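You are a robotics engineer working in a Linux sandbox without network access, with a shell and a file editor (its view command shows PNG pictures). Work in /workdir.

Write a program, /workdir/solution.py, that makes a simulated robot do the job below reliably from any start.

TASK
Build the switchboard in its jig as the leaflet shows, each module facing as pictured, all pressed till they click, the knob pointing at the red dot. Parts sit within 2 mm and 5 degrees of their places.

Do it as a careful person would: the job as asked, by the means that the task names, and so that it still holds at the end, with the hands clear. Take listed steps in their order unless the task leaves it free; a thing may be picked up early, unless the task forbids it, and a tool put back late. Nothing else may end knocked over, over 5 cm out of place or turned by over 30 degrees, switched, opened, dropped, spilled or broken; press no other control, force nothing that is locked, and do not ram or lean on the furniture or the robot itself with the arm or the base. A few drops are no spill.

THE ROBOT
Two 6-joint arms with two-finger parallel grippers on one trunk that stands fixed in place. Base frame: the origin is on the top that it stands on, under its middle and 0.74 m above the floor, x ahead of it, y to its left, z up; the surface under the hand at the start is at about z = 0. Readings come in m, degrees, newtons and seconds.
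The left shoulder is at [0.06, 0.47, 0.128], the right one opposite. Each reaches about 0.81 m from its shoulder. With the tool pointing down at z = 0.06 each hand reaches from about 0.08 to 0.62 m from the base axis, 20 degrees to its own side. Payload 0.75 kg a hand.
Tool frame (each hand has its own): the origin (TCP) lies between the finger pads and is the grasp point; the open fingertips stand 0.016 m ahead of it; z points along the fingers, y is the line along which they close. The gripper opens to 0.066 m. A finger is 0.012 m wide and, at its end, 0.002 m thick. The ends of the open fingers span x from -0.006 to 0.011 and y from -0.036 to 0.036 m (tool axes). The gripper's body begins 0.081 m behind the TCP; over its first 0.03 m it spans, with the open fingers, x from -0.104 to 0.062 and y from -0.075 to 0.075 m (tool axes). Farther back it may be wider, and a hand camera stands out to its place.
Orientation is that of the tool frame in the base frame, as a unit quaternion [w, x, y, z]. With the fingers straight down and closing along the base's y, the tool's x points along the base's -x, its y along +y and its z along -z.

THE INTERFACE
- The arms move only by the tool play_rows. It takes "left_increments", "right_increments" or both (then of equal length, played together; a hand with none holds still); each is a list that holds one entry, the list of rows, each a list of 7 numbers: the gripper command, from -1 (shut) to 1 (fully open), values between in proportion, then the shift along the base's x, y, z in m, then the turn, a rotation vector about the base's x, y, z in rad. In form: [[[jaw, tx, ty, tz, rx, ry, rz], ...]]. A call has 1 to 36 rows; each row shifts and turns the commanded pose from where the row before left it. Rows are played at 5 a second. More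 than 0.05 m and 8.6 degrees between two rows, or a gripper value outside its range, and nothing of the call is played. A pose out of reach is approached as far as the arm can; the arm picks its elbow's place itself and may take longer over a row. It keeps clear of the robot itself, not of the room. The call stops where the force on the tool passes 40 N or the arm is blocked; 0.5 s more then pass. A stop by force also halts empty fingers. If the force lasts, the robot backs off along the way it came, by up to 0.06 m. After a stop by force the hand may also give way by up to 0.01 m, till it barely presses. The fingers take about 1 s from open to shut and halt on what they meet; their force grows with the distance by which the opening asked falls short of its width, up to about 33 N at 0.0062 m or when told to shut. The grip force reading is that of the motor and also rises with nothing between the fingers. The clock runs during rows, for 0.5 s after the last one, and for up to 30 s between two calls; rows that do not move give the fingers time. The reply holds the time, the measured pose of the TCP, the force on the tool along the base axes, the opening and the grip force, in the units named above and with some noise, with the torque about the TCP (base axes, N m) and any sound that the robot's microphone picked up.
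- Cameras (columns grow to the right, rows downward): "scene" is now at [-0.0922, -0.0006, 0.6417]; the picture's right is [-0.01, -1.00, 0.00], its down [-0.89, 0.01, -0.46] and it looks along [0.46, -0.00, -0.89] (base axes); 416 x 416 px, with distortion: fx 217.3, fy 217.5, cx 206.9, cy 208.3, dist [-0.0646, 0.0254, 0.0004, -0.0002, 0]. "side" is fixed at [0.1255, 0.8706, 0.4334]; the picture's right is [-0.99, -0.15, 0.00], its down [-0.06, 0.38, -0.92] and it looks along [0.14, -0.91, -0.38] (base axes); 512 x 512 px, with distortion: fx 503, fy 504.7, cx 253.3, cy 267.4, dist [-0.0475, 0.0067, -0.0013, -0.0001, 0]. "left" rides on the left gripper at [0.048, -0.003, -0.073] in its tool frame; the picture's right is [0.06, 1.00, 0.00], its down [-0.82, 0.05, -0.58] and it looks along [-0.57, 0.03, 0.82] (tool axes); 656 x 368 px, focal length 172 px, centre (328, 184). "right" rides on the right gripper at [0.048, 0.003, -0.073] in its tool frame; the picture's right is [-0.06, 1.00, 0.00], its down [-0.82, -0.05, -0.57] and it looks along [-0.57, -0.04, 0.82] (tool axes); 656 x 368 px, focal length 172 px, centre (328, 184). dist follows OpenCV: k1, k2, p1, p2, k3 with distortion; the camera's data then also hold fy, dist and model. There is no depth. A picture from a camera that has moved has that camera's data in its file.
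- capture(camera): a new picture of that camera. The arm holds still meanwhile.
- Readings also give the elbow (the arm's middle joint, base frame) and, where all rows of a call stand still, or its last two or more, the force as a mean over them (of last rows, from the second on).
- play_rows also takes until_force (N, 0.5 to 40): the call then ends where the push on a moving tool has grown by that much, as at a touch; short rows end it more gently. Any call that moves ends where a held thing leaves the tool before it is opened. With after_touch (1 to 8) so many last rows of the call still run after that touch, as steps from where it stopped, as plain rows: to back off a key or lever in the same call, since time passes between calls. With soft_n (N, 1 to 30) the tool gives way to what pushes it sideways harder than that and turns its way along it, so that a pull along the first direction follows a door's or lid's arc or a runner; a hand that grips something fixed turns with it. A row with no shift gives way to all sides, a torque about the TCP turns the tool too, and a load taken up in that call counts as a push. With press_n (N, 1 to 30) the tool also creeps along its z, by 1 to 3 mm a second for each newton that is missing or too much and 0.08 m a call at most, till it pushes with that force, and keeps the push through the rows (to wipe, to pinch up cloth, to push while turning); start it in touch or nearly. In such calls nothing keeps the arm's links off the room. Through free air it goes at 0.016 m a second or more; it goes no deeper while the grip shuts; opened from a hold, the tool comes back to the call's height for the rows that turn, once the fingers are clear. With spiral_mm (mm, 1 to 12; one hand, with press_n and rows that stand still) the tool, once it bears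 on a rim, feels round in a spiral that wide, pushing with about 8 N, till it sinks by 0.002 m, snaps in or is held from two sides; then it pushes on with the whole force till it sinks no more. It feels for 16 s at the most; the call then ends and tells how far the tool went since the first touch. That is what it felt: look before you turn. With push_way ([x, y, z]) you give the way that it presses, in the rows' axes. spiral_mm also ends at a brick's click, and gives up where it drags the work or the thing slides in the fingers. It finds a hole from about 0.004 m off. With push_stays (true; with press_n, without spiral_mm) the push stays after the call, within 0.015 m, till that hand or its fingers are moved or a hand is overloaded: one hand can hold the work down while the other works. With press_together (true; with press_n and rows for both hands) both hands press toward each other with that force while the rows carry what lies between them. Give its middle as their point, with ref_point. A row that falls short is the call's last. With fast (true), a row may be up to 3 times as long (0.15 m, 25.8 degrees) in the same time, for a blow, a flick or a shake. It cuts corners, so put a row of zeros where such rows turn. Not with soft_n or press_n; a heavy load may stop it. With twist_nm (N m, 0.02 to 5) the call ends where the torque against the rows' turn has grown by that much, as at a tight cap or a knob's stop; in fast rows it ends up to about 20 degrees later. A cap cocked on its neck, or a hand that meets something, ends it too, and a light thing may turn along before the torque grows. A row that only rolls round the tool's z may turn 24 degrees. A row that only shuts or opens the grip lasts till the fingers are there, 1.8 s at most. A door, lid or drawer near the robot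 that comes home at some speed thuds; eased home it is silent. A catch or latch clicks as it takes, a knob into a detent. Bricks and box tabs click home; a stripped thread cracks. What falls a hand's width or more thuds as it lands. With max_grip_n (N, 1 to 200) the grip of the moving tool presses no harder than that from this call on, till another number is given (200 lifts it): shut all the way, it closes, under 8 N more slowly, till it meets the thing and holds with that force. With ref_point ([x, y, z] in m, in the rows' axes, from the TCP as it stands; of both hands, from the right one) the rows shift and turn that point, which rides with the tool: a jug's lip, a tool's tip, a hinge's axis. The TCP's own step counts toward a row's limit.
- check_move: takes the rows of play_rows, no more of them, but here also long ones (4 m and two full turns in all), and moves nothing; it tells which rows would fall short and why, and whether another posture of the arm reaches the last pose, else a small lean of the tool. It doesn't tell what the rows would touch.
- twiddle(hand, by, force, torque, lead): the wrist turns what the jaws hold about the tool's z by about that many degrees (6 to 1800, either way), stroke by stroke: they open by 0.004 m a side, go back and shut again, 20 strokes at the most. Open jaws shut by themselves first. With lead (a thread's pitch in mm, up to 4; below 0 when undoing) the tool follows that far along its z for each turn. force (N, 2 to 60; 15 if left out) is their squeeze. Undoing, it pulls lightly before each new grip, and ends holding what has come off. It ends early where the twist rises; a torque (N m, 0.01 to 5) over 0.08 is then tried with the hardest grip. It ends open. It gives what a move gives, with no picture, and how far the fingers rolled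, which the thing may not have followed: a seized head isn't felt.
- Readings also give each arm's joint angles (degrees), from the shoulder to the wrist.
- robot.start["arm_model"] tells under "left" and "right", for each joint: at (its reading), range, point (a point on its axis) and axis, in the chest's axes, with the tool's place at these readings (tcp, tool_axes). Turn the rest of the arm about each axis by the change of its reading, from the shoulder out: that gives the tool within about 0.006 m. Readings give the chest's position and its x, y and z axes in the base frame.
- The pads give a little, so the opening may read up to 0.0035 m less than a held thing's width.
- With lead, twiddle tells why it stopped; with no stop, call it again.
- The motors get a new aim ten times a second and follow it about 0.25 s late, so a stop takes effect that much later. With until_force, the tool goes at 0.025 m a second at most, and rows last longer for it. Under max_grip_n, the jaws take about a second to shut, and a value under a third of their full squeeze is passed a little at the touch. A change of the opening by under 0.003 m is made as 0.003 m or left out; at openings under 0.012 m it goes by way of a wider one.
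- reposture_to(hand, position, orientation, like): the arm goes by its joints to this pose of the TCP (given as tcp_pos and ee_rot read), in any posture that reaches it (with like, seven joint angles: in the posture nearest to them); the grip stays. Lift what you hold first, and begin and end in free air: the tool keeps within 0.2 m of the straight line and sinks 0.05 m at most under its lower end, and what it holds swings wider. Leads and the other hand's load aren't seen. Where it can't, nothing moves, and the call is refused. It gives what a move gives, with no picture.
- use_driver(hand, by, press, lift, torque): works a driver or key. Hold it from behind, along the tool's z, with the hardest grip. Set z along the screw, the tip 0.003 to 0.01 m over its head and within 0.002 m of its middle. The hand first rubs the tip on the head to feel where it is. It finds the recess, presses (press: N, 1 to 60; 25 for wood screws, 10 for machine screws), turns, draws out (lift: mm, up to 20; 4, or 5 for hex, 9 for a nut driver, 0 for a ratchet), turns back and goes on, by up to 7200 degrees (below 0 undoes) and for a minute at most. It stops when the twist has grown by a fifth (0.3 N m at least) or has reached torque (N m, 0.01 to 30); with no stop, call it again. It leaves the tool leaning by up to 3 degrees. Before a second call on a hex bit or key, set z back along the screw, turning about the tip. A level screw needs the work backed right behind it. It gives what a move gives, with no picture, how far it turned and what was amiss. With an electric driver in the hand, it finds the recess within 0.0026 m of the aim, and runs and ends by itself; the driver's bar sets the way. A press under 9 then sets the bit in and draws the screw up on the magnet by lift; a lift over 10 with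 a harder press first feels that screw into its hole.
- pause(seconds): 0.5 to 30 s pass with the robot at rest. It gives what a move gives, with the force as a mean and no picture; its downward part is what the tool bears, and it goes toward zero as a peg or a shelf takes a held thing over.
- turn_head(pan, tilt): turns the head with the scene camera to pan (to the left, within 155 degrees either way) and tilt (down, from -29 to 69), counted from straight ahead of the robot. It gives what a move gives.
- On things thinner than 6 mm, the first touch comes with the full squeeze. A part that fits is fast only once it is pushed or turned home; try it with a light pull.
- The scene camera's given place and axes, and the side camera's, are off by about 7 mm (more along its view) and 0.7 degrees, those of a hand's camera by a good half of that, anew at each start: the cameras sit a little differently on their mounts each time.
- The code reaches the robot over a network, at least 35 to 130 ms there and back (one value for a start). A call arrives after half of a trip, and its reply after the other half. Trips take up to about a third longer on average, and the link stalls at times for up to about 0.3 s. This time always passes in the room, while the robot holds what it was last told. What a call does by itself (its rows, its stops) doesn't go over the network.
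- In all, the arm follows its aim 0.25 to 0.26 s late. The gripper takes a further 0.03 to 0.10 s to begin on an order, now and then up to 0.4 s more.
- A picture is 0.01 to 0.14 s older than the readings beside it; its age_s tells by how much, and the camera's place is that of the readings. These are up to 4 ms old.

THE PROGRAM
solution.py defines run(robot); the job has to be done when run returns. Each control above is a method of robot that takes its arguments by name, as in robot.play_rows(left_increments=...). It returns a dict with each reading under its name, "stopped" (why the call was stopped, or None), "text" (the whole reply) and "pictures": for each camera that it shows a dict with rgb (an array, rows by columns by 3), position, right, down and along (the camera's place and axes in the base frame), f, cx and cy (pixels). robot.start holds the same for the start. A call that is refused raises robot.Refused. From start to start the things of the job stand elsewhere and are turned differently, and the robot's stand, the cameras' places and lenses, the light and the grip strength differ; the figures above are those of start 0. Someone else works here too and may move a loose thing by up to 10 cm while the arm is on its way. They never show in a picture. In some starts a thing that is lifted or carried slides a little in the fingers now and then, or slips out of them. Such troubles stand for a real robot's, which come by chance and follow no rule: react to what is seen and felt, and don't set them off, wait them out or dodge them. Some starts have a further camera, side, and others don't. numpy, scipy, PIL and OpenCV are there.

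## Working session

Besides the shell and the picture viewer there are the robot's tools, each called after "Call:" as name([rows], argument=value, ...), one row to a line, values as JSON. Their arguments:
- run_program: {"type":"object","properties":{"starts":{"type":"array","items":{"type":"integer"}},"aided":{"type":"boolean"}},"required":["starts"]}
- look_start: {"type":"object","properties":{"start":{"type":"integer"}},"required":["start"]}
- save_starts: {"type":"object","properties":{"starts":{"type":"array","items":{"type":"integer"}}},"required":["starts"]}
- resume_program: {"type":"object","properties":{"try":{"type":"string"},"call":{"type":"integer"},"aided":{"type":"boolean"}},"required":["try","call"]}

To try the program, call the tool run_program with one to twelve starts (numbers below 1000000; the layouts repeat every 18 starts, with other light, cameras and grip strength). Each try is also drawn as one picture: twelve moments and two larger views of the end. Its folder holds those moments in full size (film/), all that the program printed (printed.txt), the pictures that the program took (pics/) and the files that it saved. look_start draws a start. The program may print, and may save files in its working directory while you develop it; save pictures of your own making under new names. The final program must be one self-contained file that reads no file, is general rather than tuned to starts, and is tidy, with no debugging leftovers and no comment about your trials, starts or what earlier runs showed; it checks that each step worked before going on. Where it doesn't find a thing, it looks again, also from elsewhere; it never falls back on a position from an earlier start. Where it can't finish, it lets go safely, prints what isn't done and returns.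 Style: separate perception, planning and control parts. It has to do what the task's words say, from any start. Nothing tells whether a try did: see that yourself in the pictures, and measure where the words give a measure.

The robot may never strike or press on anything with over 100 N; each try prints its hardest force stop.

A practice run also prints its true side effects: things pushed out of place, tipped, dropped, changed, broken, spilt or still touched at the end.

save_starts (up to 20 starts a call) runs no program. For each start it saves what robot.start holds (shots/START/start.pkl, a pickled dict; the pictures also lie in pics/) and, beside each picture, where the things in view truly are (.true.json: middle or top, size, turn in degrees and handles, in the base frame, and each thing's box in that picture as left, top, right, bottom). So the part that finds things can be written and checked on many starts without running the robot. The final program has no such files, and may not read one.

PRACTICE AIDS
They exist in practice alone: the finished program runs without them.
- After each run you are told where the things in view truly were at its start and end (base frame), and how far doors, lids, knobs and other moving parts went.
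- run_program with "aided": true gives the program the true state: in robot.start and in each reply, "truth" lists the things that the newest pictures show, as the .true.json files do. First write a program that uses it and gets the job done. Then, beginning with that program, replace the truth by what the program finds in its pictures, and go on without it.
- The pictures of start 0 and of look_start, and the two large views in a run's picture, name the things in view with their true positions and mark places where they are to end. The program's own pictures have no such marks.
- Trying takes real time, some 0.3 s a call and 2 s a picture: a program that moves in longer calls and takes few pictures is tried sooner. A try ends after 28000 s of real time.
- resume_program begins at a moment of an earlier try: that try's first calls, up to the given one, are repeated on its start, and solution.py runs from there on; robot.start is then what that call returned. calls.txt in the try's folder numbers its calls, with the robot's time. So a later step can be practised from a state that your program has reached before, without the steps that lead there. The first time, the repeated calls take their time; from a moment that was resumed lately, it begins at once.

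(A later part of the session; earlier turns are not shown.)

```bash
cd /workdir && cat src/g1_planning.py src/g2_bench.py
```

```text
# ======================================================================================
# Planning: the room to move in
# ======================================================================================

EASY_REACH, AMPLE_ROOM = 0.585, 40 * MM
DOWN = np.diag([-1.0, 1.0, -1.0])


def hand_balls(opening):
    """Balls (x, y, z, radius) in the tool frame round the fingers, and round the rest of the hand."""
    half = opening / 2 / MM
    finger = [(0.5, 1, 14, 3), (6.5, 1, 14, 3), (-1, 3, 8, 5), (6.5, 3, 8, 5), (-3, 5.5, 0, 7), (7, 5.5, 0, 7),
              (-5, 9, -12, 10), (7, 9, -12, 10), (0, 12, -26, 18)]
    fingers = [(x, side * (half + y), z, radius) for x, y, z, radius in finger for side in (1, -1)]
    body = [(0, side * (half + 18), -50, 25) for side in (1, -1)] + [(0, y, -92, 30) for y in (-55, -20, 20, 55)]
    body += [(46, 0, -84, 26), (-50, 0, -102, 28), (-85, 0, -102, 30), (0, 0, -140, 48), (0, 0, -195, 48)]
    return np.array(fingers) * MM, np.array(body) * MM


def part_balls(shape, frame):
    """Balls that fill a part's box closely enough that no other part fits between them."""
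    axes = [np.linspace(-half, half, 2 + int(half / (15 * MM))) for half in shape.half]
    points = np.stack(np.meshgrid(*axes), axis=-1).reshape(-1, 3) + shape.centre
    return np.c_[carry(frame, points), np.full(len(points), 6 * MM)]


def place_balls(frames, balls):
    return balls[:, :3] @ np.swapaxes(frames[:, :3, :3], 1, 2) + frames[:, None, :3, 3]


def gap(centres, radii, prisms):
    """For each row of balls, its least distance from the prisms, up to ample room."""
    gaps = np.full(centres.shape[:2], AMPLE_ROOM)
    radii = np.broadcast_to(radii, gaps.shape)
    for prism in prisms:
        low, high = prism.corners.min(0) - AMPLE_ROOM, prism.corners.max(0) + AMPLE_ROOM
        near = centres[..., 2] - radii < high[2]
        for axis in (0, 1):
            near &= (centres[..., axis] - radii < high[axis]) & (centres[..., axis] + radii > low[axis])
        gaps[near] = np.minimum(gaps[near], prism.distance(centres[near]) - radii[near])
    return gaps.min(axis=1)


def strain(margins):
    """The cost of coming near the ends of the joints' ranges; infinite beyond them."""
    ease = np.array([3, 8, 8, 8, 8, 8]) * DEG
    return np.where(margins.min(axis=-1) > 0, np.exp(-np.abs(margins) / ease).sum(axis=-1), np.inf)


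def row_path(model, corners):
    """Joints, a row apart, through some corners: rounded, and gentle at both ends."""
    fine = np.vstack([np.linspace(a, b, 12, endpoint=False) for a, b in zip(corners, corners[1:])] + [corners[-1]])
    tools = model.tool(fine)
    steps = difference(tools[1:], tools[:-1])
    rows = np.maximum(np.linalg.norm(steps[:, :3], axis=1) / (38 * MM), np.linalg.norm(steps[:, 3:], axis=1) / (7.5 * DEG))
    clock = np.r_[0, np.cumsum(rows)]
    ticks = np.linspace(0, clock[-1], int(clock[-1]) + 2)
    path = np.stack([np.interp(ticks, clock, joint) for joint in fine.T], axis=1)
    path = np.vstack([path[:1], path, path[-1:], path[-1:]])
    return (path[:-2] + path[1:-1] + path[2:]) / 3


class Room:
    """The room that an arm has among prisms; only its fingers and load may come near the touchable ones."""

    def __init__(self, arm, prisms, touchable=()):
        self.arm, self.prisms, self.touchable = arm, list(prisms), list(touchable)

    def raised(self, tools, rise):
        """Tool poses lifted by so much, and drawn in where they would leave the arm's reach."""
        chain = self.arm.chain
        tools = shifted(tools, np.multiply.outer(rise, Z))
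        wrist = tools[..., :3, 3] - chain.hand * tools[..., :3, 2] - chain.shoulder
        level = wrist * (1, 1, 0)
        excess = np.linalg.norm(level, axis=-1) - np.sqrt(np.maximum(EASY_REACH ** 2 - wrist[..., 2] ** 2, 0))
        return shifted(tools, -np.clip(excess, 0, rise)[..., None] * unit(level))

    def clearance(self, joints, opening, load=None):
        """For an array of joints, how far the hand, its load and the forearm stay from everything."""
        chain, tools = self.arm.chain, self.arm.model.tool(joints)
        fingers, body = hand_balls(opening)
        fingers = fingers if load is None else np.vstack([fingers, load])
        upper, fore, _ = chain.links(joints)
        forearm = chain.shoulder + upper[:, None] + np.linspace(0.2, 0.8, 4)[:, None] * fore[:, None]
        hand = place_balls(tools, body)
        share = np.clip(np.einsum("nbi,ni->nb", hand - chain.shoulder, upper) / chain.upper ** 2, 0, 1)
        from_upper_arm = np.linalg.norm(hand - chain.shoulder - share[..., None] * upper[:, None], axis=2) - 35 * MM
        return np.min([gap(place_balls(tools, fingers), fingers[:, 3], self.prisms),
                       gap(hand, body[:, 3], self.prisms + self.touchable), gap(forearm, 45 * MM, self.prisms),
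                       (np.minimum(hand[..., 2], from_upper_arm) - body[:, 3]).min(axis=1)], axis=0)

    def cost(self, tools, opening, margin=0.0):
        """How awkward and how cramped each of an array of tool poses is; infinite if impossible."""
        joints = self.arm.model.joints(tools)
        cost = strain(self.arm.chain.margins(joints))
        for barred in self.arm.barred:
            cost += 3 * np.exp(-np.sum(((joints - barred) / (12 * DEG)) ** 2, axis=-1))
        possible = np.isfinite(cost)
        if possible.any():
            room = self.clearance(joints[possible], opening) - margin
            cost[possible] += np.where(room > 0, 2 * np.exp(-np.abs(room) / (7 * MM)), np.inf)
        return cost

    def route(self, goal, opening, load=None):
        """The joints, row by row, of a short and clear way to a tool pose; None if there is none."""
        chain, model, ends = self.arm.chain, self.arm.model, np.array([self.arm.tool, goal])
        first, last = self.arm.joints, model.joints(goal)
        least_room = min(2 * MM, self.clearance(np.array([first, last]), opening, load).min() - 2 * MM)
        best, best_cost = None, np.inf
        for height in (0.0, 0.085, 0.12, 0.16, 0.22, 0.3):
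            lifted = self.raised(ends, np.maximum(height - ends[:, 2, 3], 0))
            high = model.joints(lifted)
            middle = model.tool(high.mean(axis=0))
            inward = lifted[:, :3, 3].mean(axis=0) - middle[:3, 3]
            outward = unit((middle[:3, 3] - chain.shoulder) * (1, 1, 0))
            for detour in (0 * inward, inward, inward - 0.08 * outward, 0.08 * outward):
                corners = np.array([first, high[0], model.joints(shifted(middle, detour)), high[1], last])
                corners[1:-1] = np.clip(corners[1:-1], chain.lowest, chain.highest)
                path = row_path(model, corners)
                between = np.vstack([path, (path[1:] + path[:-1]) / 2])
                tools = model.tool(between)
                low = np.vstack([hand_balls(opening)[0]] + ([] if load is None else [load]))
                over_table = (place_balls(tools, low)[..., 2] - low[:, 3]).min(axis=1)
                room = np.minimum(self.clearance(between, opening, load), over_table)
                cost = len(path) + 12 * np.sum(np.exp(-np.minimum(room, AMPLE_ROOM) / (7 * MM)))
                if room.min() > least_room and cost < best_cost:
                    best, best_cost = path, cost
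            if best is not None and best_cost < 1.3 * len(best):
                break
        return best


def look_pose(rooms, place):
    """The arm and tool pose from which a place on the table is best seen; None if it cannot be."""
    best, best_cost = None, np.inf
    for room in rooms:
        arm = room.arm
        sideways = np.cross(unit((place - arm.chain.shoulder) * (1, 1, 0)), Z)
        tools, extra = [], []
        for distance in (0.07, 0.1, 0.14):
            for lean in (0, -15, 15, 30):
                rotations = turn(sideways * lean * DEG) @ spin(2, np.arange(0, 360, 30) * DEG) @ DOWN
                tools.extend(pose(place, rotations) @ pose((-0.025, 0, -distance)))
                extra.extend([12 * distance + abs(lean) / 50] * len(rotations))
        tools = np.array(tools)
        travel = np.abs(arm.model.joints(tools) - arm.joints).max(axis=1)
        cost = room.cost(tools, FULL_OPENING, 5 * MM) + extra + 0.15 * travel + 0.4 * arm.parked
        if cost.min() < best_cost:
            best, best_cost = (arm, tools[cost.argmin()]), cost.min()
    return best


def calibration_poses(room, jig):
    """Tool poses, as unlike each other as may be, from which an arm's camera sees the jig."""
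    heading = spin(2, np.arctan2(*(jig[:3, 3] - room.arm.chain.shoulder)[1::-1]))
    poses = []
    for out, aside, height, yaw, roll, pitch in (
            (-0.05, 0, 0.15, 0, 0, 0), (-0.08, 0, 0.13, 0, 0, -25), (-0.06, 0.04, 0.13, 0, -25, 0),
            (-0.03, 0.03, 0.11, 80, 0, 0), (-0.06, -0.04, 0.13, -30, 25, 0), (-0.04, -0.03, 0.12, -80, 0, 0),
            (-0.01, 0, 0.10, -150, 0, -10)):
        rotation = heading @ turn(np.array([roll, pitch, 0]) * DEG) @ spin(2, yaw * DEG) @ DOWN
        options = np.array([pose(jig[:3, 3] + heading @ (out - back, aside, height + up), rotation)
                            for back, up in ((0, 0), (0.03, 0), (0.06, 0), (0.03, 0.04), (0.1, 0.02))])
        poses.extend(options[room.cost(options, FULL_OPENING, 20 * MM) < 1.5][:1])
    return poses


# ======================================================================================
# Planning: how to hold each part, and the moves that take it to its seat
# ======================================================================================

STANDOFF, LIFT, CARRYING_HEIGHT = 60 * MM, 40 * MM, 85 * MM
REGRASP_COST = 1.2


class Grasp:
    """A tool pose in a part's frame, and the turns of the part in its seat for which it will do."""

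    def __init__(self, tool, width, opening, seat_turns):
        self.tool, self.width, self.opening, self.seat_turns = tool, width, opening, seat_turns


def pinches(point, closing, leans, width, opening, seat_turns=()):
    """Grasps with the fingertips by a point (mm), closing along y as turned by closing, leaning about that line."""
    grasps = []
    for lean in leans:
        for flip in (0, np.pi):
            rotation = closing @ spin(1, lean * DEG) @ spin(2, flip) @ DOWN
            tool = pose(np.multiply(point, MM) + 1.5 * MM * rotation[:, 2], rotation) @ inverse(PINCH)
            grasps.append(Grasp(tool, width * MM, opening * MM, seat_turns if abs(lean) <= 15 else ()))
    return grasps


@cache
def grasps_for(kind):
    along_x, along_y, along_z = spin(2, np.pi / 2), np.eye(3), spin(0, np.pi / 2)
    slight = (0, 15, -15)
    steep = tuple(side * lean for lean in (31, 38, 46, 53, 60, 88, 128, 140) for side in (1, -1)) + (180,)
    if kind == "grid":
        return pinches((-PITCH / 2, 0, 4.0), along_x, slight, PITCH + DIVIDER, 44, (0,))
    if kind == "plate":
        rail = (PLATE_SIZE[1] - PLATE_WINDOW[1]) / 2
        return [grasp for x, seat_turn in ((8, 0), (-8, np.pi)) for y in span(PLATE_SIZE[1] - rail)
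                for grasp in pinches((x, y, 6.0), along_y, slight, rail, 40, (seat_turn,))]
    if kind == "knob":
        return ([grasp for yaw in np.arange(0, 180, 30) * DEG
                 for grasp in pinches((0, 0, 5.5), spin(2, yaw), slight, KNOB_WIDTH, 45, (0,))]
                + pinches((0, 0, KNOB_HEIGHT / 2), along_y, steep, KNOB_WIDTH, 45))
    width, seat_turns = NARROW if kind in NARROW_KINDS else WIDE, (0, np.pi) if kind == "pilot" else (0,)
    grasps = (pinches((0, 0, 22.5), along_y, slight + steep, MODULE_LENGTH, 58, seat_turns)
              + pinches((0, 0, 22.5), along_x, slight + steep, width, width + 13))
    return grasps + (pinches((0, 0, 16.2), along_z, (65, 90, 115, -65, -90, -115), 32.4, 48) if width == NARROW else [])


def grasp_as_held(kind, tool):
    """The grasp for a tool pose seen in a part's frame; it will not do for seating if far from all planned ones."""
    grasps = grasps_for(kind)
    slips = [difference(tool @ PINCH, grasp.tool @ PINCH) / np.repeat([5 * MM, 16 * DEG], 3) for grasp in grasps]
    nearest = int(np.argmin(np.linalg.norm(slips, axis=1)))
    planned = grasps[nearest]
    return Grasp(tool, planned.width, planned.opening, planned.seat_turns if length(slips[nearest]) < 1.2 else ())


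class MovePlanner:
    """Finds the cheapest chain of moves from where a part is to its seat, by way of free places."""

    def __init__(self, bench, part, seat):
        self.bench, self.part, self.seat = bench, part, seat
        self.rooms = [bench.room(arm, part) for arm in bench.arms]
        self.choices = [(room, grasp) for room in self.rooms for grasp in grasps_for(part.kind)]

    def first_grasp(self):
        """The arm and the grasp to pick the part up with, or None."""
        rooms = {room: self.bench.room(room.arm, self.part, at_board=self.bench.on_board(self.part)) for room in self.rooms}
        picking = np.array([self._handling(rooms[room], grasp, self.part.frame[None])[0] for room, grasp in self.choices])
        for choice, _ in self._search(picking):
            return choice[0].arm, choice[1]
        return None

    def destination(self, arm, grasp):
        """Where an arm should take the part that it holds so: the seat, a resting pose, or None."""
        self.choices.append((self.bench.room(arm, self.part), grasp))
        picking = np.r_[np.full(len(self.choices) - 1, np.inf), 0]
        found = [target for _, target in self._search(picking)]
        self.choices.pop()
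        return found[0] if found else None

    def resting_pose(self, arm, grasp):
        """Any pose in which an arm can put down the part that it holds so, or None."""
        frames, detours = self._stops(RESTS, 60)
        cost = self._handling(self.bench.room(arm, self.part), grasp, frames) + detours
        return frames[cost.argmin()] if np.isfinite(cost).any() else None

    def _search(self, picking):
        """The best first choice and its target, in a list that is empty if there is none."""
        seating, seats = zip(*(self._seating(room.arm, grasp) for room, grasp in self.choices))
        best, best_cost = [], np.inf
        stages = (((), 0, REGRASP_COST + 0.3), (("upright",), 45, 2 * REGRASP_COST + 1.0),
                  (("upright", "left side", "right side"), 70, np.inf))
        for rests, count, good_enough in stages:
            to_go, targets = np.array(seating), list(seats)
            if rests:
                frames, detours = self._stops(rests if self.part.shape.radius < 0.05 else rests[:1], count)
                useful = np.isfinite(np.minimum(picking, seating)) | (len(rests) > 1)
                handling = np.array([self._handling(*choice, frames) if wanted else np.full(len(frames), np.inf)
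                                     for choice, wanted in zip(self.choices, useful)])
                for _ in range(3 if len(frames) else 0):
                    by_stop = handling + detours + REGRASP_COST + (handling + to_go[:, None]).min(axis=0)
                    for index in np.flatnonzero(by_stop.min(axis=1) < to_go):
                        to_go[index], targets[index] = by_stop[index].min(), frames[by_stop[index].argmin()]
            index = np.argmin(picking + to_go)
            if picking[index] + to_go[index] < best_cost:
                best, best_cost = [(self.choices[index], targets[index])], picking[index] + to_go[index]
            if best_cost < good_enough:
                break
        return best

    def _stops(self, rests, count):
        """Resting poses at the free places that are least out of the way, and the cost of each detour."""
        places, prisms = self.bench.places, self.rooms[0].prisms
        free = gap(places[:, None] + 0.02 * Z, min(self.part.shape.half[:2]) + 30 * MM, prisms) > 0
        detours = (np.linalg.norm(places - self.seat[:3, 3], axis=1)
                   + 0.5 * np.linalg.norm(places - self.part.frame[:3, 3], axis=1))
        yaws = np.arange(0, 360, 30) * DEG
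        chosen = np.flatnonzero(free)[np.argsort(detours[free])[:count]]
        frames = np.array([resting(self.part.kind, rest, places[index], yaws) for index in chosen for rest in rests])
        frames, balls = frames.reshape(-1, 4, 4), part_balls(self.part.shape, np.eye(4))
        clear = gap(place_balls(frames, balls), balls[:, 3], prisms) > 15 * MM
        return frames[clear], np.repeat(detours[chosen], len(rests) * len(yaws))[clear]

    @staticmethod
    def _handling(room, grasp, frames):
        """The cost of picking up or putting down a part at each of these poses."""
        tools = frames @ grasp.tool
        cost = np.where(tools[:, 2, 2] < -np.cos(62 * DEG), 0.25 * (1 + tools[:, 2, 2]), np.inf)
        for share, poses in ((0.6, tools), (0.2, tools @ pose(-STANDOFF * Z)), (0.2, room.raised(tools, LIFT))):
            possible = np.isfinite(cost)
            if possible.any():
                cost[possible] += share * room.cost(poses[possible], grasp.opening)
        return cost

    def _seating(self, arm, grasp):
        """The cost of seating the part with a grasp, and the part's pose in its seat."""
        options = [(np.inf, None)]
        for seat_turn in grasp.seat_turns:
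            room, seat = self.bench.room(arm, self.part, at_board=True), self.seat @ flat_pose(0, 0, 0, seat_turn)
            tool = seat @ grasp.tool
            tools = np.array([tool, shifted(tool, 28 * MM * Z), room.raised(tool, CARRYING_HEIGHT - seat[2, 3])])
            options.append((room.cost(tools, grasp.opening).mean() + 2.3 * length(tool[:2, 2]), seat))
        return min(options, key=lambda option: option[0])


# ======================================================================================
# Planning: the order of the job, and how each part is led into its seat
# ======================================================================================

GRID_TOP = RAIL_TOP + GRID_SIZE[2]
MODULE_SEAT = GRID_TOP - BODY_HEIGHT
STEPS = [("grid", 0.0, RAIL_TOP), ("pilot", -3.5 * PITCH, MODULE_SEAT), ("rocker", -2.5 * PITCH, MODULE_SEAT),
         ("rocker", -1.5 * PITCH, MODULE_SEAT), ("rocker", -0.5 * PITCH, MODULE_SEAT),
         ("regulator", PITCH, MODULE_SEAT), ("outlet", 3 * PITCH, MODULE_SEAT), ("plate", 0.0, GRID_TOP),
         ("knob", PITCH, MODULE_SEAT + MODULE_HEIGHT + 0.5)]


class Entry:
    """A way into a seat, one corner first: that corner dips in well clear, slides home and guides the rest.

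    Each key gives, in mm, how far the corner is clear in x and in y and how deep under the rim it is,
    and what share of the rise the opposite edges still have in x and in y.
    """

    def __init__(self, size, rim, rise, keys, is_window=False):
        self.size, self.rim, self.rise, self.keys = np.array(size), rim, np.array(rise), np.array(keys, float)
        self.is_window = is_window

    def _pose(self, key, corner):
        slope = key[3:] * self.rise / self.size * corner
        rotation, low = turn([-slope[1], slope[0], 0]), np.r_[self.size / 2 * corner, 0]
        clear = key[:2] * corner * (1 if self.is_window else -1)
        return pose((low + np.r_[clear, self.rim - key[2]] - rotation @ low) * MM, rotation)

    def poses(self, corner):
        """The part's poses in its seat's frame, from above the rim until it is well in."""
        keys = [self.keys[0]]
        for start, end in zip(self.keys, self.keys[1:]):
            change = np.abs(end - start) * np.r_[1, 1, 0.7, self.rise]
            keys.extend(np.linspace(start, end, int(change.max() / 1.1) + 2)[1:])
        return np.array([self._pose(key, np.array(corner)) for key in keys])


MODULE_KEYS = [(-1, 1.5, -14, 1, 1), (-0.5, 1.5, -9, 1, 1), (1, 1.5, -3, 1, 1), (1, 1.5, 2.5, 1, 1), (-2.7, -2.7, 2.5, 1, 1),
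               (-2.7, -2.7, 7, 0.4, 0.4), (-1.5, -1.5, 8.5, 0, 0), (0, 0, 11, 0, 0)]
FRAME_KEYS = [(1.5, 1.8, -11, 1, 1), (1.5, 1.8, 4, 1, 1), (-2.7, 1.8, 4, 1, 1), (-2.7, 1.8, 4.5, 0, 1),
              (-1, -2.7, 4.5, 0, 1), (-0.5, -1.5, 5.5, 0, 0), (0, 0, 6, 0, 0)]
ENTRIES = {
    "grid": Entry(GRID_SIZE[:2], STOP_TOP - RAIL_TOP, (7, 8), FRAME_KEYS),
    "plate": Entry(PLATE_WINDOW, MODULE_SEAT + MODULE_HEIGHT - GRID_TOP, (7, 7), FRAME_KEYS, is_window=True),
    "knob": Entry((5.6, 5.6), SHAFT_TOP - MODULE_HEIGHT - 0.5, (0, 0), [(0, 0, -9, 0, 0), (0, 0, 5, 0, 0)], is_window=True),
    **dict.fromkeys(NARROW_KINDS, Entry((NARROW - 2 * CAP_OVERHANG, BODY_LENGTH), GRID_TOP - MODULE_SEAT, (3.5, 5), MODULE_KEYS)),
    **dict.fromkeys(WIDE_KINDS, Entry((WIDE - 2 * CAP_OVERHANG, BODY_LENGTH), GRID_TOP - MODULE_SEAT, (5, 5), MODULE_KEYS)),
}
# ======================================================================================
# Planning: what is known of the bench
# ======================================================================================

class Speck:
    """A place where a thing of one of some kinds may lie."""

    def __init__(self, place, kinds, score):
        self.middle, self.kinds, self.score = place * (1, 1, 0), kinds, score

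    @property
    def hull(self):
        return disc(self.middle[:2] / MM, 70, (0, 38), "white", 8)


class Bench:
    """The fixtures, the jig with what is fitted in it, the loose parts, and the specks not yet looked at."""

    def __init__(self, arms):
        self.arms = arms
        self.fixtures = [disc((0, 0), 116, (0, 55), "dark", 8), beam((0, 0, 0.03), (-0.25, 0, 0.55), 70)]
        for arm in arms:
            x, y = arm.chain.shoulder[:2] / MM
            self.fixtures += [disc((x, y), 230, (0, 25), "dark", 8), disc((x, y), 145, (0, 85), "dark", 8),
                              disc((x, y), 115, (0, 165), "dark", 8), box((x - 220, x), (y - 75, y + 75), (0, 65), "dark")]
        self.jig, self.board_shape, self.board_prisms = None, SHAPES["jig"], []
        self.places = np.zeros((0, 3))
        self.loose, self.fitted, self.specks = [], [], []

    def set_jig(self, jig, leaflet):
        """Takes the jig with its y axis towards the leaflet, which is the way the board is read."""
        away = carry(inverse(jig.frame), leaflet[:3, 3])[1] < 0
        self.jig = Part("jig", jig.frame @ flat_pose(0, 0, 0, np.pi * away))
        width = span(LEAFLET_SIZE[0] + 20)
        self.fixtures.append(Prism(rectangle(width, (-5, 200)), rectangle(width, (140, 170)), (0, 275), "white", frame=leaflet))
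        self.board_prisms = [box(span(JIG_SIZE[0]), span(JIG_SIZE[1]), (0, JIG_SIZE[2]), "wood", frame=self.jig.frame),
                             box(span(232), span(96), (0, STOP_TOP), "wood", frame=self.jig.frame)]

    def add_fitted(self, part, seat):
        self.loose.remove(part)
        self.fitted.append(Part(part.kind, seat))
        self.board_prisms.append(self.fitted[-1].hull)
        to_jig = inverse(self.jig.frame)
        self.board_shape = Shape([prism.placed(to_jig @ each.frame) for each in self.fitted for prism in each.shape.prisms], 3.0)

    def forget(self, part):
        """Gives up a part's pose, keeping its place as the first to look at."""
        if part in self.loose:
            self.loose.remove(part)
            self.specks.append(Speck(part.middle, MODULE_KINDS if part.kind in MODULE_KINDS else (part.kind,), 2.0))

    def missing(self):
        """The kinds of which not all parts are accounted for."""
        known = [part.kind for part in self.loose + self.fitted]
        wanted = [step[0] for step in STEPS]
        return {kind for kind in wanted if known.count(kind) < wanted.count(kind)}

    def on_board(self, part):
        return self.jig.hull.distance(part.middle * (1, 1, 0) + 0.01 * Z) < 0

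    def solids(self, without=None):
        """Shapes and poses of the known things, as a camera would see them."""
        return [part.solid for part in [self.jig] + self.fitted + self.loose if part is not without]

    def cover(self):
        """Prisms round everything known."""
        return (self.fixtures + self.board_prisms + [part.hull for part in self.loose]
                + [prism for arm in self.arms if arm.parked for prism in arm.prisms()])

    def room(self, arm, without=None, at_board=False):
        things = [part for part in self.loose if part is not without] + [speck for speck in self.specks if speck.score > 0.3]
        prisms = (self.fixtures + [thing.hull for thing in things]
                  + [prism for other in self.arms if other is not arm and other.parked for prism in other.prisms()])
        return Room(arm, prisms, self.board_prisms) if at_board else Room(arm, prisms + self.board_prisms)
```

```bash
cd /workdir && cat src/h_arm.py
```

```text
# ======================================================================================
# Control: moving an arm whose joints are soft and have friction
# ======================================================================================

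MOST_ROWS, LONGEST_ROW, WIDEST_ROW = 36, 48 * MM, 8.4 * DEG


class Mishap(Exception):
    """Something went otherwise than planned; the step can be tried again."""


class Unfinished(Exception):
    """The job cannot go on."""


class Arm:
    """Aims each motor beyond its goal by the joint's sag and play, and corrects by the readings."""

    SAG = np.array([0, -1.75, -0.62, -0.35, -0.25, 0]) * DEG
    PLAY = np.array([0.13, 0.62, 0.30, 0.15, 0.17, 0.15]) * DEG
    PLAY_UNDER_LOAD = np.array([0, 0.68, 0, 0, 0, 0]) * DEG

    def __init__(self, robot, side):
        self.robot, self.side = robot, side
        self.chain = Chain(robot.start, side)
        self.model = ArmModel(self.chain)
        self.jaw, self.parked, self.clicks = FULL_OPENING, False, 0
        self.part, self.grasp, self.barred = None, None, []
        self._read(robot.start)
        drawn = robot.start["arm_model"][side]
        axes = Rotation.from_matrix(np.transpose(drawn["tool_axes"])).as_matrix()
        self.stated_mount = inverse(pose(robot.start[side + "_tcp_pos"], axes)) @ View(robot.start["pictures"][side]).frame
        self.mount = self.stated_mount
        self.slack, self.bias = np.zeros(6), np.zeros(6)
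        self.aim = self.joints + self._lead(self.joints, self.slack)

    @property
    def tool(self):
        """The true pose of the tool."""
        return self.model.tool(self.joints)

    @property
    def has_hold(self):
        """Whether the fingers are still kept apart by the part that they took."""
        return self.part is not None and self.opening > self.grasp.width - 7 * MM

    def prisms(self):
        """The arm as it stands, for the other arm to avoid."""
        upper, fore, _ = self.chain.links(self.joints)
        elbow = self.chain.shoulder + upper
        return [beam(self.chain.shoulder, elbow, 75), beam(elbow, elbow + fore, 75),
                box((-104, 66), span(160), (-240, FINGER_TIP), "finger", frame=self.tool)]

    def _read(self, reply):
        w, x, y, z = reply[self.side + "_ee_rot"]
        self.joints = self.chain.solve(pose(reply[self.side + "_tcp_pos"], Rotation.from_quat([x, y, z, w]).as_matrix()))
        self.opening = reply[self.side + "_grip_width"]
        self.force = np.array(reply.get(self.side + "_mean force", reply[self.side + "_force"]))

    def _play(self, joints):
        return self.PLAY + self.PLAY_UNDER_LOAD * np.abs(self.chain.loads(joints))

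    def _lead(self, joints, slack):
        """How far the motors must aim beyond the joints, with the slack (-1 to 1) taken up."""
        return self.SAG * self.chain.loads(joints) + slack * self._play(joints) + self.bias

    def _feel_slack(self):
        self.slack = np.clip((self.aim - self.joints - self._lead(self.joints, 0)) / self._play(self.joints), -1, 1)

    def _send(self, aims, rest, **options):
        """Plays the rows that take the motors through these aims. If they fail, their goal is barred."""
        frames = [self.chain.forward(self.aim)]
        for frame in self.chain.forward(np.reshape(aims, (-1, 6))):
            frames.extend(straight_path(frames[-1], frame, LONGEST_ROW, WIDEST_ROW))
        frames = np.array(frames + frames[-1:] * rest)
        jaw = 2 * self.jaw / FULL_OPENING - 1
        rows = [[jaw, *step] for step in difference(frames[1:], frames[:-1]).tolist()]
        for first in range(0, len(rows), MOST_ROWS):
            reply = self.robot.play_rows(**{self.side + "_increments": [rows[first:first + MOST_ROWS]]}, **options)
            self._read(reply)
            self.clicks += any(sound in str(reply.get("heard")) for sound in ("snap", "click"))
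            if reply["stopped"] or "out of reach" in reply["text"]:
                self.aim = self.joints + self._lead(self.joints, 0)
                self._feel_slack()
                self.barred.append(self.chain.solve(frames[-1]))
                raise Mishap(f"the {self.side} arm " + ("was stopped" if reply["stopped"] else "fell short"))
        self.aim = self.chain.solve(frames[-1])

    def follow_joints(self, path, rest=0, free=True, **options):
        """Takes the joints along a path, a row for each entry; free says that nothing is in the way."""
        aims, previous, slack = [], self.joints, self.slack
        for joints in path:
            step = joints - previous
            slack = slack + np.minimum(np.abs(step) / (0.4 * self.PLAY), 1) * (np.sign(step) - slack)
            aims.append(joints + self._lead(joints, slack))
            previous = joints
        self._send(aims, rest, **options)
        if free:
            self.slack = slack
            self.bias = self.bias + self.aim - self.joints - self._lead(self.joints, slack)
        else:
            self._feel_slack()

    def follow(self, path, **options):
        self.follow_joints(self.model.joints(np.array(path)), **options)

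    def go(self, target, stride=25 * MM, **options):
        self.follow(straight_path(self.tool, target, stride), **options)

    def set_jaw(self, opening, rest=1, **options):
        self.jaw = float(np.clip(opening, 0, FULL_OPENING))
        self._send([], rest, **options)
        self._feel_slack()

    def capture(self):
        picture = self.robot.capture(camera=self.side)["pictures"][self.side]
        self.joints = self.chain.solve(View(picture).frame @ inverse(self.stated_mount))
        self._feel_slack()
        return picture

    def view(self, picture):
        view = View(picture, self.tool @ self.mount)
        hide_fingers(view, self.tool, self.opening)
        return view

    def look(self):
        return self.view(self.capture())
```

```bash
cd /workdir && cat src/i_job.py
```

```text
# ======================================================================================
# Control: taking the hands about the bench
# ======================================================================================

class Driver:
    """Moves one arm at a time along clear routes, the other one parked."""

    def __init__(self, bench):
        self.bench = bench

    def travel(self, arm, goal, opening=None):
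        for other in self.bench.arms:
            if other is not arm:
                self.park(other)
        self._drive(arm, goal, arm.jaw if opening is None else opening)

    def park(self, arm):
        if not arm.parked:
            self._drive(arm, pose(arm.chain.shoulder * (1, 1, 0) + (0.25, 0, 0.26), DOWN), arm.jaw)
            arm.parked = True

    def back_off(self, arm, way, distance):
        arm.go(shifted(arm.tool, way * distance), stride=12 * MM)

    def _drive(self, arm, goal, opening):
        load = part_balls(arm.part.shape, inverse(arm.grasp.tool)) if arm.part else None
        path = self.bench.room(arm, arm.part).route(goal, max(opening, arm.opening), load)
        if path is None:
            raise Mishap("no clear way")
        arm.jaw, arm.parked = opening, False
        arm.follow_joints(path, rest=1)


# ======================================================================================
# Control: looking for things
# ======================================================================================

HEAD_POSES = ((0, 62), (-25, 55), (25, 55), (0, 48), (0, 69))


class Scout:
    """Takes pictures and keeps the bench's knowledge up to date with them."""

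    def __init__(self, robot, bench, driver):
        self.robot, self.bench, self.driver = robot, bench, driver

    def find_jig(self):
        for head in HEAD_POSES:
            view = self._scene(*head)
            jig = find_large(view, "jig", (0.28, 0, 0), 0.35)
            leaflet = find_leaflet(view, jig.frame) if jig else None
            if leaflet is not None:
                self.bench.set_jig(jig, leaflet)
                self.bench.places = self._take_in(view).table_places(0.03)
                return
        raise Unfinished("the jig and its leaflet were not found")

    def calibrate(self, arm):
        """Learns how the arm and its camera differ from their readings, by views of the jig."""
        jig, best_mount = self.bench.jig, 0.0
        for tool in calibration_poses(self.bench.room(arm), jig.frame):
            self.driver.travel(arm, tool, FULL_OPENING)
            picture = arm.capture()
            if not arm.model.sightings and best_mount < 0.9:
                mount, agreement = find_mount(picture, arm.stated_mount, arm.opening)
                if agreement > best_mount:
                    arm.mount, best_mount = mount, agreement
                if best_mount < 0.7:
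                    continue
            view = arm.view(picture)
            fit = find_jig_closely(view, jig.frame, rough=len(arm.model.sightings) < 2)
            if fit.agreement > 0.7:
                doubt = np.linalg.inv(fit.information + np.linalg.inv(spread(0.05, 20 * DEG))) + spread(0.6 * MM, 0.25 * DEG)
                arm.model.learn(arm.joints, inverse(arm.tool) @ fit.frame, jig.frame, doubt)

    def take_stock(self):
        """Looks closely at the specks, as long as they may be parts that are missing."""
        while self._inspect_next(self.bench.missing(), 0.2):
            pass

    def find(self, kind):
        """A loose part of a kind: the nearest known one, or else one that further looks turn up."""
        searches = self._searches()
        while True:
            parts = [part for part in self.bench.loose if part.kind == kind]
            if parts:
                return min(parts, key=lambda part: length(part.middle - self.bench.jig.middle))
            if not self._inspect_next({kind}, 0.1) and not next(searches, False):
                raise Unfinished(f"the {kind} was not found")

    def track(self, arm, part, reach):
        """Looks at a part before the hand. Tells whether it is much as it was thought to be."""
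        doubt = spread(4 * MM + reach / 2, 1.5 * DEG, 6 * DEG, 5 * MM)
        seen = refit(arm.look(), Part(part.kind, settled(part.frame)), doubt, reach, self.bench.solids(part))
        if seen is None:
            self.bench.forget(part)
            raise Mishap(f"the {part.kind} is not where it was")
        change = difference(seen.frame, part.frame)
        as_thought = seen.kind == part.kind and length(change[:3]) < 15 * MM and length(change[3:]) < 12 * DEG
        part.kind, part.frame = seen.kind, seen.frame
        return as_thought

    def check_hold(self, arm, view, others, looseness=1.0):
        """Measures how the part sits in the fingers."""
        part = arm.part
        part.frame = arm.tool @ inverse(arm.grasp.tool)
        seen = refit_held(view, part, arm.tool, looseness, others) if arm.has_hold else None
        if seen is None:
            arm.grasp = Grasp(arm.grasp.tool, arm.grasp.width, arm.grasp.opening, ())
            raise Mishap(f"the {part.kind} is not in the fingers as it should be")
        part.frame = seen.frame
        arm.grasp = grasp_as_held(part.kind, inverse(part.frame) @ arm.tool)

    def sight(self, arm, part, board):
        """Looks at a part at the board, held or not. Gives the board's pose as this picture has it."""
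        view, shape = arm.look(), self.bench.board_shape

        def behind(frame):
            return [(SHAPES["jig"], frame)] * bool(self.bench.fitted)

        if arm.part:
            self.check_hold(arm, view, [(shape, board)] + behind(board))
        fit = fit_edges(view, shape, board, spread(4 * MM, 1 * DEG), [part.solid] + behind(board), (9, 6, 4, 2))
        if fit.agreement < 0.5:
            raise Mishap("the board is not seen clearly")
        if not arm.part:
            guess = Part(part.kind, fit.frame @ inverse(board) @ part.frame)
            seen = refit(view, guess, spread(2 * MM, 3 * DEG, height=4 * MM), 7 * MM, [(shape, fit.frame)] + behind(fit.frame))
            if seen is None:
                self.bench.forget(part)
                raise Mishap(f"the {part.kind} is not seen on the board")
            part.kind, part.frame = seen.kind, seen.frame
        return fit.frame

    def _scene(self, pan, tilt):
        for arm in self.bench.arms:
            self.driver.park(arm)
        self.robot.turn_head(pan=pan, tilt=tilt)
        return View(self.robot.capture(camera="scene")["pictures"]["scene"])

    def _take_in(self, view):
        """Notes the large parts and the specks in a view of the whole table."""
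        for kind in sorted(self.bench.missing() & {"grid", "plate"}):
            part = find_large(view, kind, (0.25, 0, 0), 0.55)
            self.bench.loose += [part] if part else []
        top = TopView(view, self.bench.cover())
        self._note_specks(top, 0.035)
        return top

    def _note_specks(self, top, apart):
        for kinds, specks in ((MODULE_KINDS, top.light_specks()), (("knob",), top.dark_specks())):
            for score, place in specks:
                known = [part for part in self.bench.loose if part.shape.radius < 0.05] + self.bench.specks
                if all(length((thing.middle - place)[:2]) > apart for thing in known):
                    self.bench.specks.append(Speck(place, kinds, score))

    def _searches(self):
        """Ever wider ways of turning up specks."""
        for head in HEAD_POSES[:3]:
            self._take_in(self._scene(*head))
            yield True
        for part in [part for part in self.bench.loose if part.kind in MODULE_KINDS]:
            self.bench.forget(part)
        yield True
        spots = []
        for place in sorted(self.bench.places, key=lambda place: length(place - self.bench.jig.middle)):
            spots += [place] if all(length(place - spot) > 0.14 for spot in spots) else []
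        for spot in spots:
            self.bench.specks.append(Speck(spot, tuple(self.bench.missing()), 0.15))
            yield True

    def _inspect_next(self, kinds, least_score):
        """Looks at the likeliest speck that may be of these kinds. Tells whether there was one."""
        specks = [speck for speck in self.bench.specks if kinds & set(speck.kinds) and speck.score > least_score]
        if not specks:
            return False
        active = [arm.tool[:3, 3] for arm in self.bench.arms if not arm.parked] or [self.bench.jig.middle]
        speck = max(specks, key=lambda speck: min(speck.score, 0.4) + (speck.score > 1) - 0.3 * length(speck.middle - active[0]))
        look = look_pose([self.bench.room(arm) for arm in self.bench.arms], speck.middle)
        try:
            if look is not None:
                self.driver.travel(*look, FULL_OPENING)
        finally:
            self.bench.specks.remove(speck)
        if look is not None:
            self._examine(look[0].look(), speck)
        return True

    def _examine(self, view, speck):
        """Recognises what lies at and round a speck in a hand camera's view."""
        for kind in sorted(self.bench.missing() & set(speck.kinds) & {"grid", "plate"}):
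            part = recognise(view, [kind], speck.middle, 0.13, self.bench.solids())
            self.bench.loose += [part] if part else []
        low, high = speck.middle[:2] - 0.2, speck.middle[:2] + 0.2
        top = TopView(view, self.bench.cover(), low, high)
        for kinds, found in ((MODULE_KINDS, top.light_specks()), (("knob",), top.dark_specks())):
            for _, place in sorted(found, key=lambda each: -each[0]):
                taken = any(part.hull.distance(place + 0.01 * Z) < 5 * MM for part in self.bench.loose)
                if length(place - speck.middle) < 0.06 and not taken and self.bench.missing() & set(kinds):
                    part = recognise(view, kinds, place, 0.02, self.bench.solids())
                    if part:
                        self.bench.loose.append(part)
                        self.bench.specks = [other for other in self.bench.specks if other.score > 1
                                             or length((other.middle - part.middle)[:2]) > 0.03]
        self._note_specks(TopView(view, self.bench.cover(), low, high), 0.04)


# ======================================================================================
# Control: handling the parts
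# ======================================================================================

HARDEST_PUSH = 33.0
AIM_OFFSETS = np.array([(0, 0, 0), (1, 1, 0), (-1, -1, 0), (1, -1, 0), (-1, 1, 0)]) * MM
PRESS_OPENINGS = {"grid": 56 * MM, "plate": 64 * MM, "knob": 14 * MM, **dict.fromkeys(MODULE_KINDS, 39 * MM)}


class Fitter:
    """Picks parts up, puts them down, and seats them."""

    def __init__(self, bench, driver, scout):
        self.bench, self.driver, self.scout = bench, driver, scout

    def pick(self, arm, part, grasp):
        """Takes the part, unless it turns out to lie otherwise than the grasp was planned for."""
        self.driver.travel(arm, part.frame @ grasp.tool @ pose(-STANDOFF * Z), grasp.opening)
        if not self.scout.track(arm, part, 21 * MM):
            return
        arm.go(part.frame @ grasp.tool @ pose(-22 * MM * Z), stride=12 * MM, rest=1)
        if not self.scout.track(arm, part, 7 * MM):
            self.driver.back_off(arm, -arm.tool[:3, 2], STANDOFF / 2)
            return
        arm.go(part.frame @ grasp.tool, stride=4 * MM, rest=1)
        arm.set_jaw(0)
        if abs(arm.opening - grasp.width) > 5 * MM:
            arm.set_jaw(grasp.opening)
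            raise Mishap(f"the fingers missed the {part.kind}")
        arm.part, arm.grasp = part, grasp
        arm.go(self.bench.room(arm).raised(arm.tool, LIFT), stride=10 * MM, rest=1)
        self.scout.check_hold(arm, arm.look(), self.bench.solids(part), looseness=2.5)

    def put_down(self, arm, frame):
        """Lowers the held part at a resting pose until the table bears it, and lets go."""
        part = arm.part
        self.driver.travel(arm, self.bench.room(arm).raised(frame @ arm.grasp.tool, LIFT))
        if not arm.has_hold:
            raise Mishap(f"the {part.kind} has left the fingers")
        arm.go(shifted(frame @ arm.grasp.tool, 10 * MM * Z), stride=7 * MM)
        start = arm.tool
        for drop in np.arange(3, 28, 3) * MM:
            arm.follow([shifted(start, (1.5 * MM - drop) * Z), shifted(start, -drop * Z)], free=False)
            if arm.tool[2, 3] - (start[2, 3] - drop) > 2.2 * MM:
                break
        part.frame = settled(arm.tool @ inverse(arm.grasp.tool))
        self._let_go(arm, arm.grasp.opening)
        self.driver.back_off(arm, -arm.tool[:3, 2], STANDOFF)

    def seat(self, arm, seat):
        """Leads the held part into its seat, presses it home and makes sure of it."""
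        part, board = arm.part, self.bench.jig.frame
        in_board, clicks = inverse(board) @ seat, arm.clicks
        above = self.bench.room(arm).raised(seat @ arm.grasp.tool, CARRYING_HEIGHT - seat[2, 3])
        self.driver.travel(arm, above)
        board = self._enter(arm, in_board, board)
        if part.kind != "plate":
            self._push(arm, board @ in_board @ arm.grasp.tool, 3 * MM if part.kind == "grid" else 20 * MM)
        part.frame = board @ in_board
        self._let_go(arm, arm.opening + (4 if part.kind == "plate" else 10) * MM)
        self.driver.back_off(arm, Z, LIFT)
        for _ in range(3):
            board = self.scout.sight(arm, part, board)
            offset = difference(inverse(board @ in_board) @ part.frame, np.eye(4))
            if length(offset[:2]) > 2.5 * MM or length(offset[3:]) > 8 * DEG or offset[2] > ENTRIES[part.kind].rim * MM:
                raise Mishap(f"the {part.kind} is not in its seat")
            if offset[2] < 2 * MM and (arm.clicks > clicks or part.kind == "grid"):
                self.bench.add_fitted(part, seat)
                return
            board = self._press(arm, part, in_board, board)
        raise Mishap(f"the {part.kind} does not click home")

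    def _enter(self, arm, in_board, board):
        """Tries until the held part is well into its seat. Gives the board's pose as last seen."""
        part, kind = arm.part, arm.part.kind
        entry = ENTRIES[kind]
        way = entry.poses((1, -np.sign((in_board @ arm.grasp.tool)[1, 3]) if kind == "plate" else 1))
        for offset in AIM_OFFSETS:
            for _ in range(3):
                before = arm.grasp.tool
                board = self.scout.sight(arm, part, board)
                if part.kind != kind or not arm.grasp.seat_turns or length(difference(arm.grasp.tool, before)[3:]) > 30 * DEG:
                    raise Mishap(f"the {kind} is not held fit for seating")
                start = board @ in_board @ shifted(way[0], offset)
                if length(difference(start, part.frame)[:3]) < 4 * MM:
                    break
                arm.go(start @ arm.grasp.tool, stride=7 * MM, rest=1)
            arm.follow(board @ in_board @ shifted(way[1:], offset) @ arm.grasp.tool, rest=1, free=False)
            board = self.scout.sight(arm, part, board)
            reached = difference(inverse(board @ in_board) @ part.frame, way[-1])
            if reached[2] < 3 * MM and length(reached[:2]) < 3.5 * MM:
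                return board
            arm.go(shifted(arm.tool, (way[0] - way[-1])[2, 3] * Z), stride=4 * MM, rest=1)
        raise Mishap(f"the {kind} does not enter its seat")

    @staticmethod
    def _push(arm, home, farthest):
        """Pushes the tool down to its home pose and aims on beyond it, until a click or the force limit."""
        clicks = arm.clicks
        if arm.tool[2, 3] > home[2, 3] + 3 * MM:
            arm.go(shifted(home, 2 * MM * Z), stride=2.5 * MM, free=False)
        for beyond in np.arange(0, farthest, 2 * MM):
            if arm.clicks > clicks or arm.force[2] > HARDEST_PUSH:
                break
            arm.follow([shifted(home, (1 * MM - beyond) * Z), shifted(home, -beyond * Z)], free=False)

    def _press(self, arm, part, in_board, board):
        """Presses a part that lies in its seat home with both fingertips."""
        top = pose((0, 0, (MODULE_HEIGHT * MM if part.kind in MODULE_KINDS else 2 * part.shape.half[2])))
        rotation = (inverse(board @ in_board) @ arm.tool)[:3, :3]
        tips = min((pose(rotation=spin(2, flip) @ DOWN) for flip in (0, np.pi)), key=lambda tip: -tip[0, 0] * rotation[0, 0])
        home = in_board @ top @ tips @ inverse(PINCH)
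        arm.jaw = PRESS_OPENINGS[part.kind]
        arm.go(shifted(board @ home, 25 * MM * Z), stride=10 * MM, rest=3)
        board = self.scout.sight(arm, part, board)
        arm.go(shifted(board @ home, 10 * MM * Z), stride=5 * MM)
        self._push(arm, board @ home, 20 * MM)
        self.driver.back_off(arm, Z, LIFT)
        return board

    @staticmethod
    def _let_go(arm, opening):
        arm.follow([arm.tool], free=False)
        arm.part, arm.grasp = None, None
        arm.set_jaw(opening)


# ======================================================================================
# The job
# ======================================================================================

MOST_MOVES, MOST_MISHAPS = 12, 8


class Job:
    def __init__(self, robot):
        self.bench = Bench([Arm(robot, side) for side in ("left", "right")])
        self.driver = Driver(self.bench)
        self.scout = Scout(robot, self.bench, self.driver)
        self.fitter = Fitter(self.bench, self.driver, self.scout)

    def build(self):
        self._persist(self.scout.find_jig)
        for arm in self.bench.arms:
            self._persist(self.scout.calibrate, arm)
        self._persist(self.scout.take_stock)
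        for kind, x, z in STEPS:
            self._persist(self._fit, kind, self.bench.jig.frame @ pose((x * MM, 0, z * MM)))

    def stand_back(self):
        """Puts down what is still held and takes both hands clear."""
        for arm in self.bench.arms:
            with suppress(Unfinished):
                self._persist(lambda: arm.part and self._set_aside(arm), tries=3)
            with suppress(Unfinished):
                self._persist(self.driver.park, arm, tries=3)

    def _persist(self, action, *arguments, tries=MOST_MISHAPS):
        """Carries an action out, beginning it again after each mishap."""
        for _ in range(tries):
            try:
                return action(*arguments)
            except Mishap as mishap:
                print("Mishap:", mishap)
                with suppress(Mishap):
                    self._recover()
        raise Unfinished("too many mishaps")

    def _fit(self, kind, seat):
        """Makes moves until one more part is fitted."""
        count = len(self.bench.fitted)
        for _ in range(MOST_MOVES):
            self._move(kind, seat)
            if len(self.bench.fitted) > count:
                return
        raise Mishap(f"the {kind} is not getting to its seat")

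    def _move(self, kind, seat):
        """Picks a part up, or takes the held one to its seat or to a place on the way there."""
        for arm in self.bench.arms:
            if arm.part:
                target = MovePlanner(self.bench, arm.part, seat).destination(arm, arm.grasp) if arm.part.kind == kind else None
                if target is None:
                    return self._set_aside(arm)
                if np.allclose(target[:3, 3], seat[:3, 3]):
                    return self.fitter.seat(arm, target)
                return self.fitter.put_down(arm, target)
        part = self.scout.find(kind)
        choice = MovePlanner(self.bench, part, seat).first_grasp()
        if choice is None:
            self.bench.forget(part)
            raise Mishap(f"the {kind} cannot be taken as it lies")
        self.fitter.pick(choice[0], part, choice[1])

    def _set_aside(self, arm):
        target = MovePlanner(self.bench, arm.part, arm.tool).resting_pose(arm, arm.grasp)
        if target is None:
            raise Unfinished(f"there is no place for the {arm.part.kind}")
        self.fitter.put_down(arm, target)

    def _recover(self):
        """Notes a part that has left the fingers, and gets the working hand up and clear."""
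        for arm in self.bench.arms:
            if arm.part and not arm.has_hold:
                arm.part.frame = arm.tool @ inverse(arm.grasp.tool)
                self.bench.forget(arm.part)
                arm.part, arm.grasp = None, None
            if not arm.parked and arm.tool[2, 3] < 0.11:
                arm.go(self.bench.room(arm).raised(arm.tool, min(0.12 - arm.tool[2, 3], 0.07)), stride=10 * MM)


def run(robot):
    job = Job(robot)
    try:
        job.build()
    except Unfinished as reason:
        print("Not done:", ", ".join(step[0] for step in STEPS[len(job.bench.fitted):]), f"({reason})")
    job.stand_back()
```

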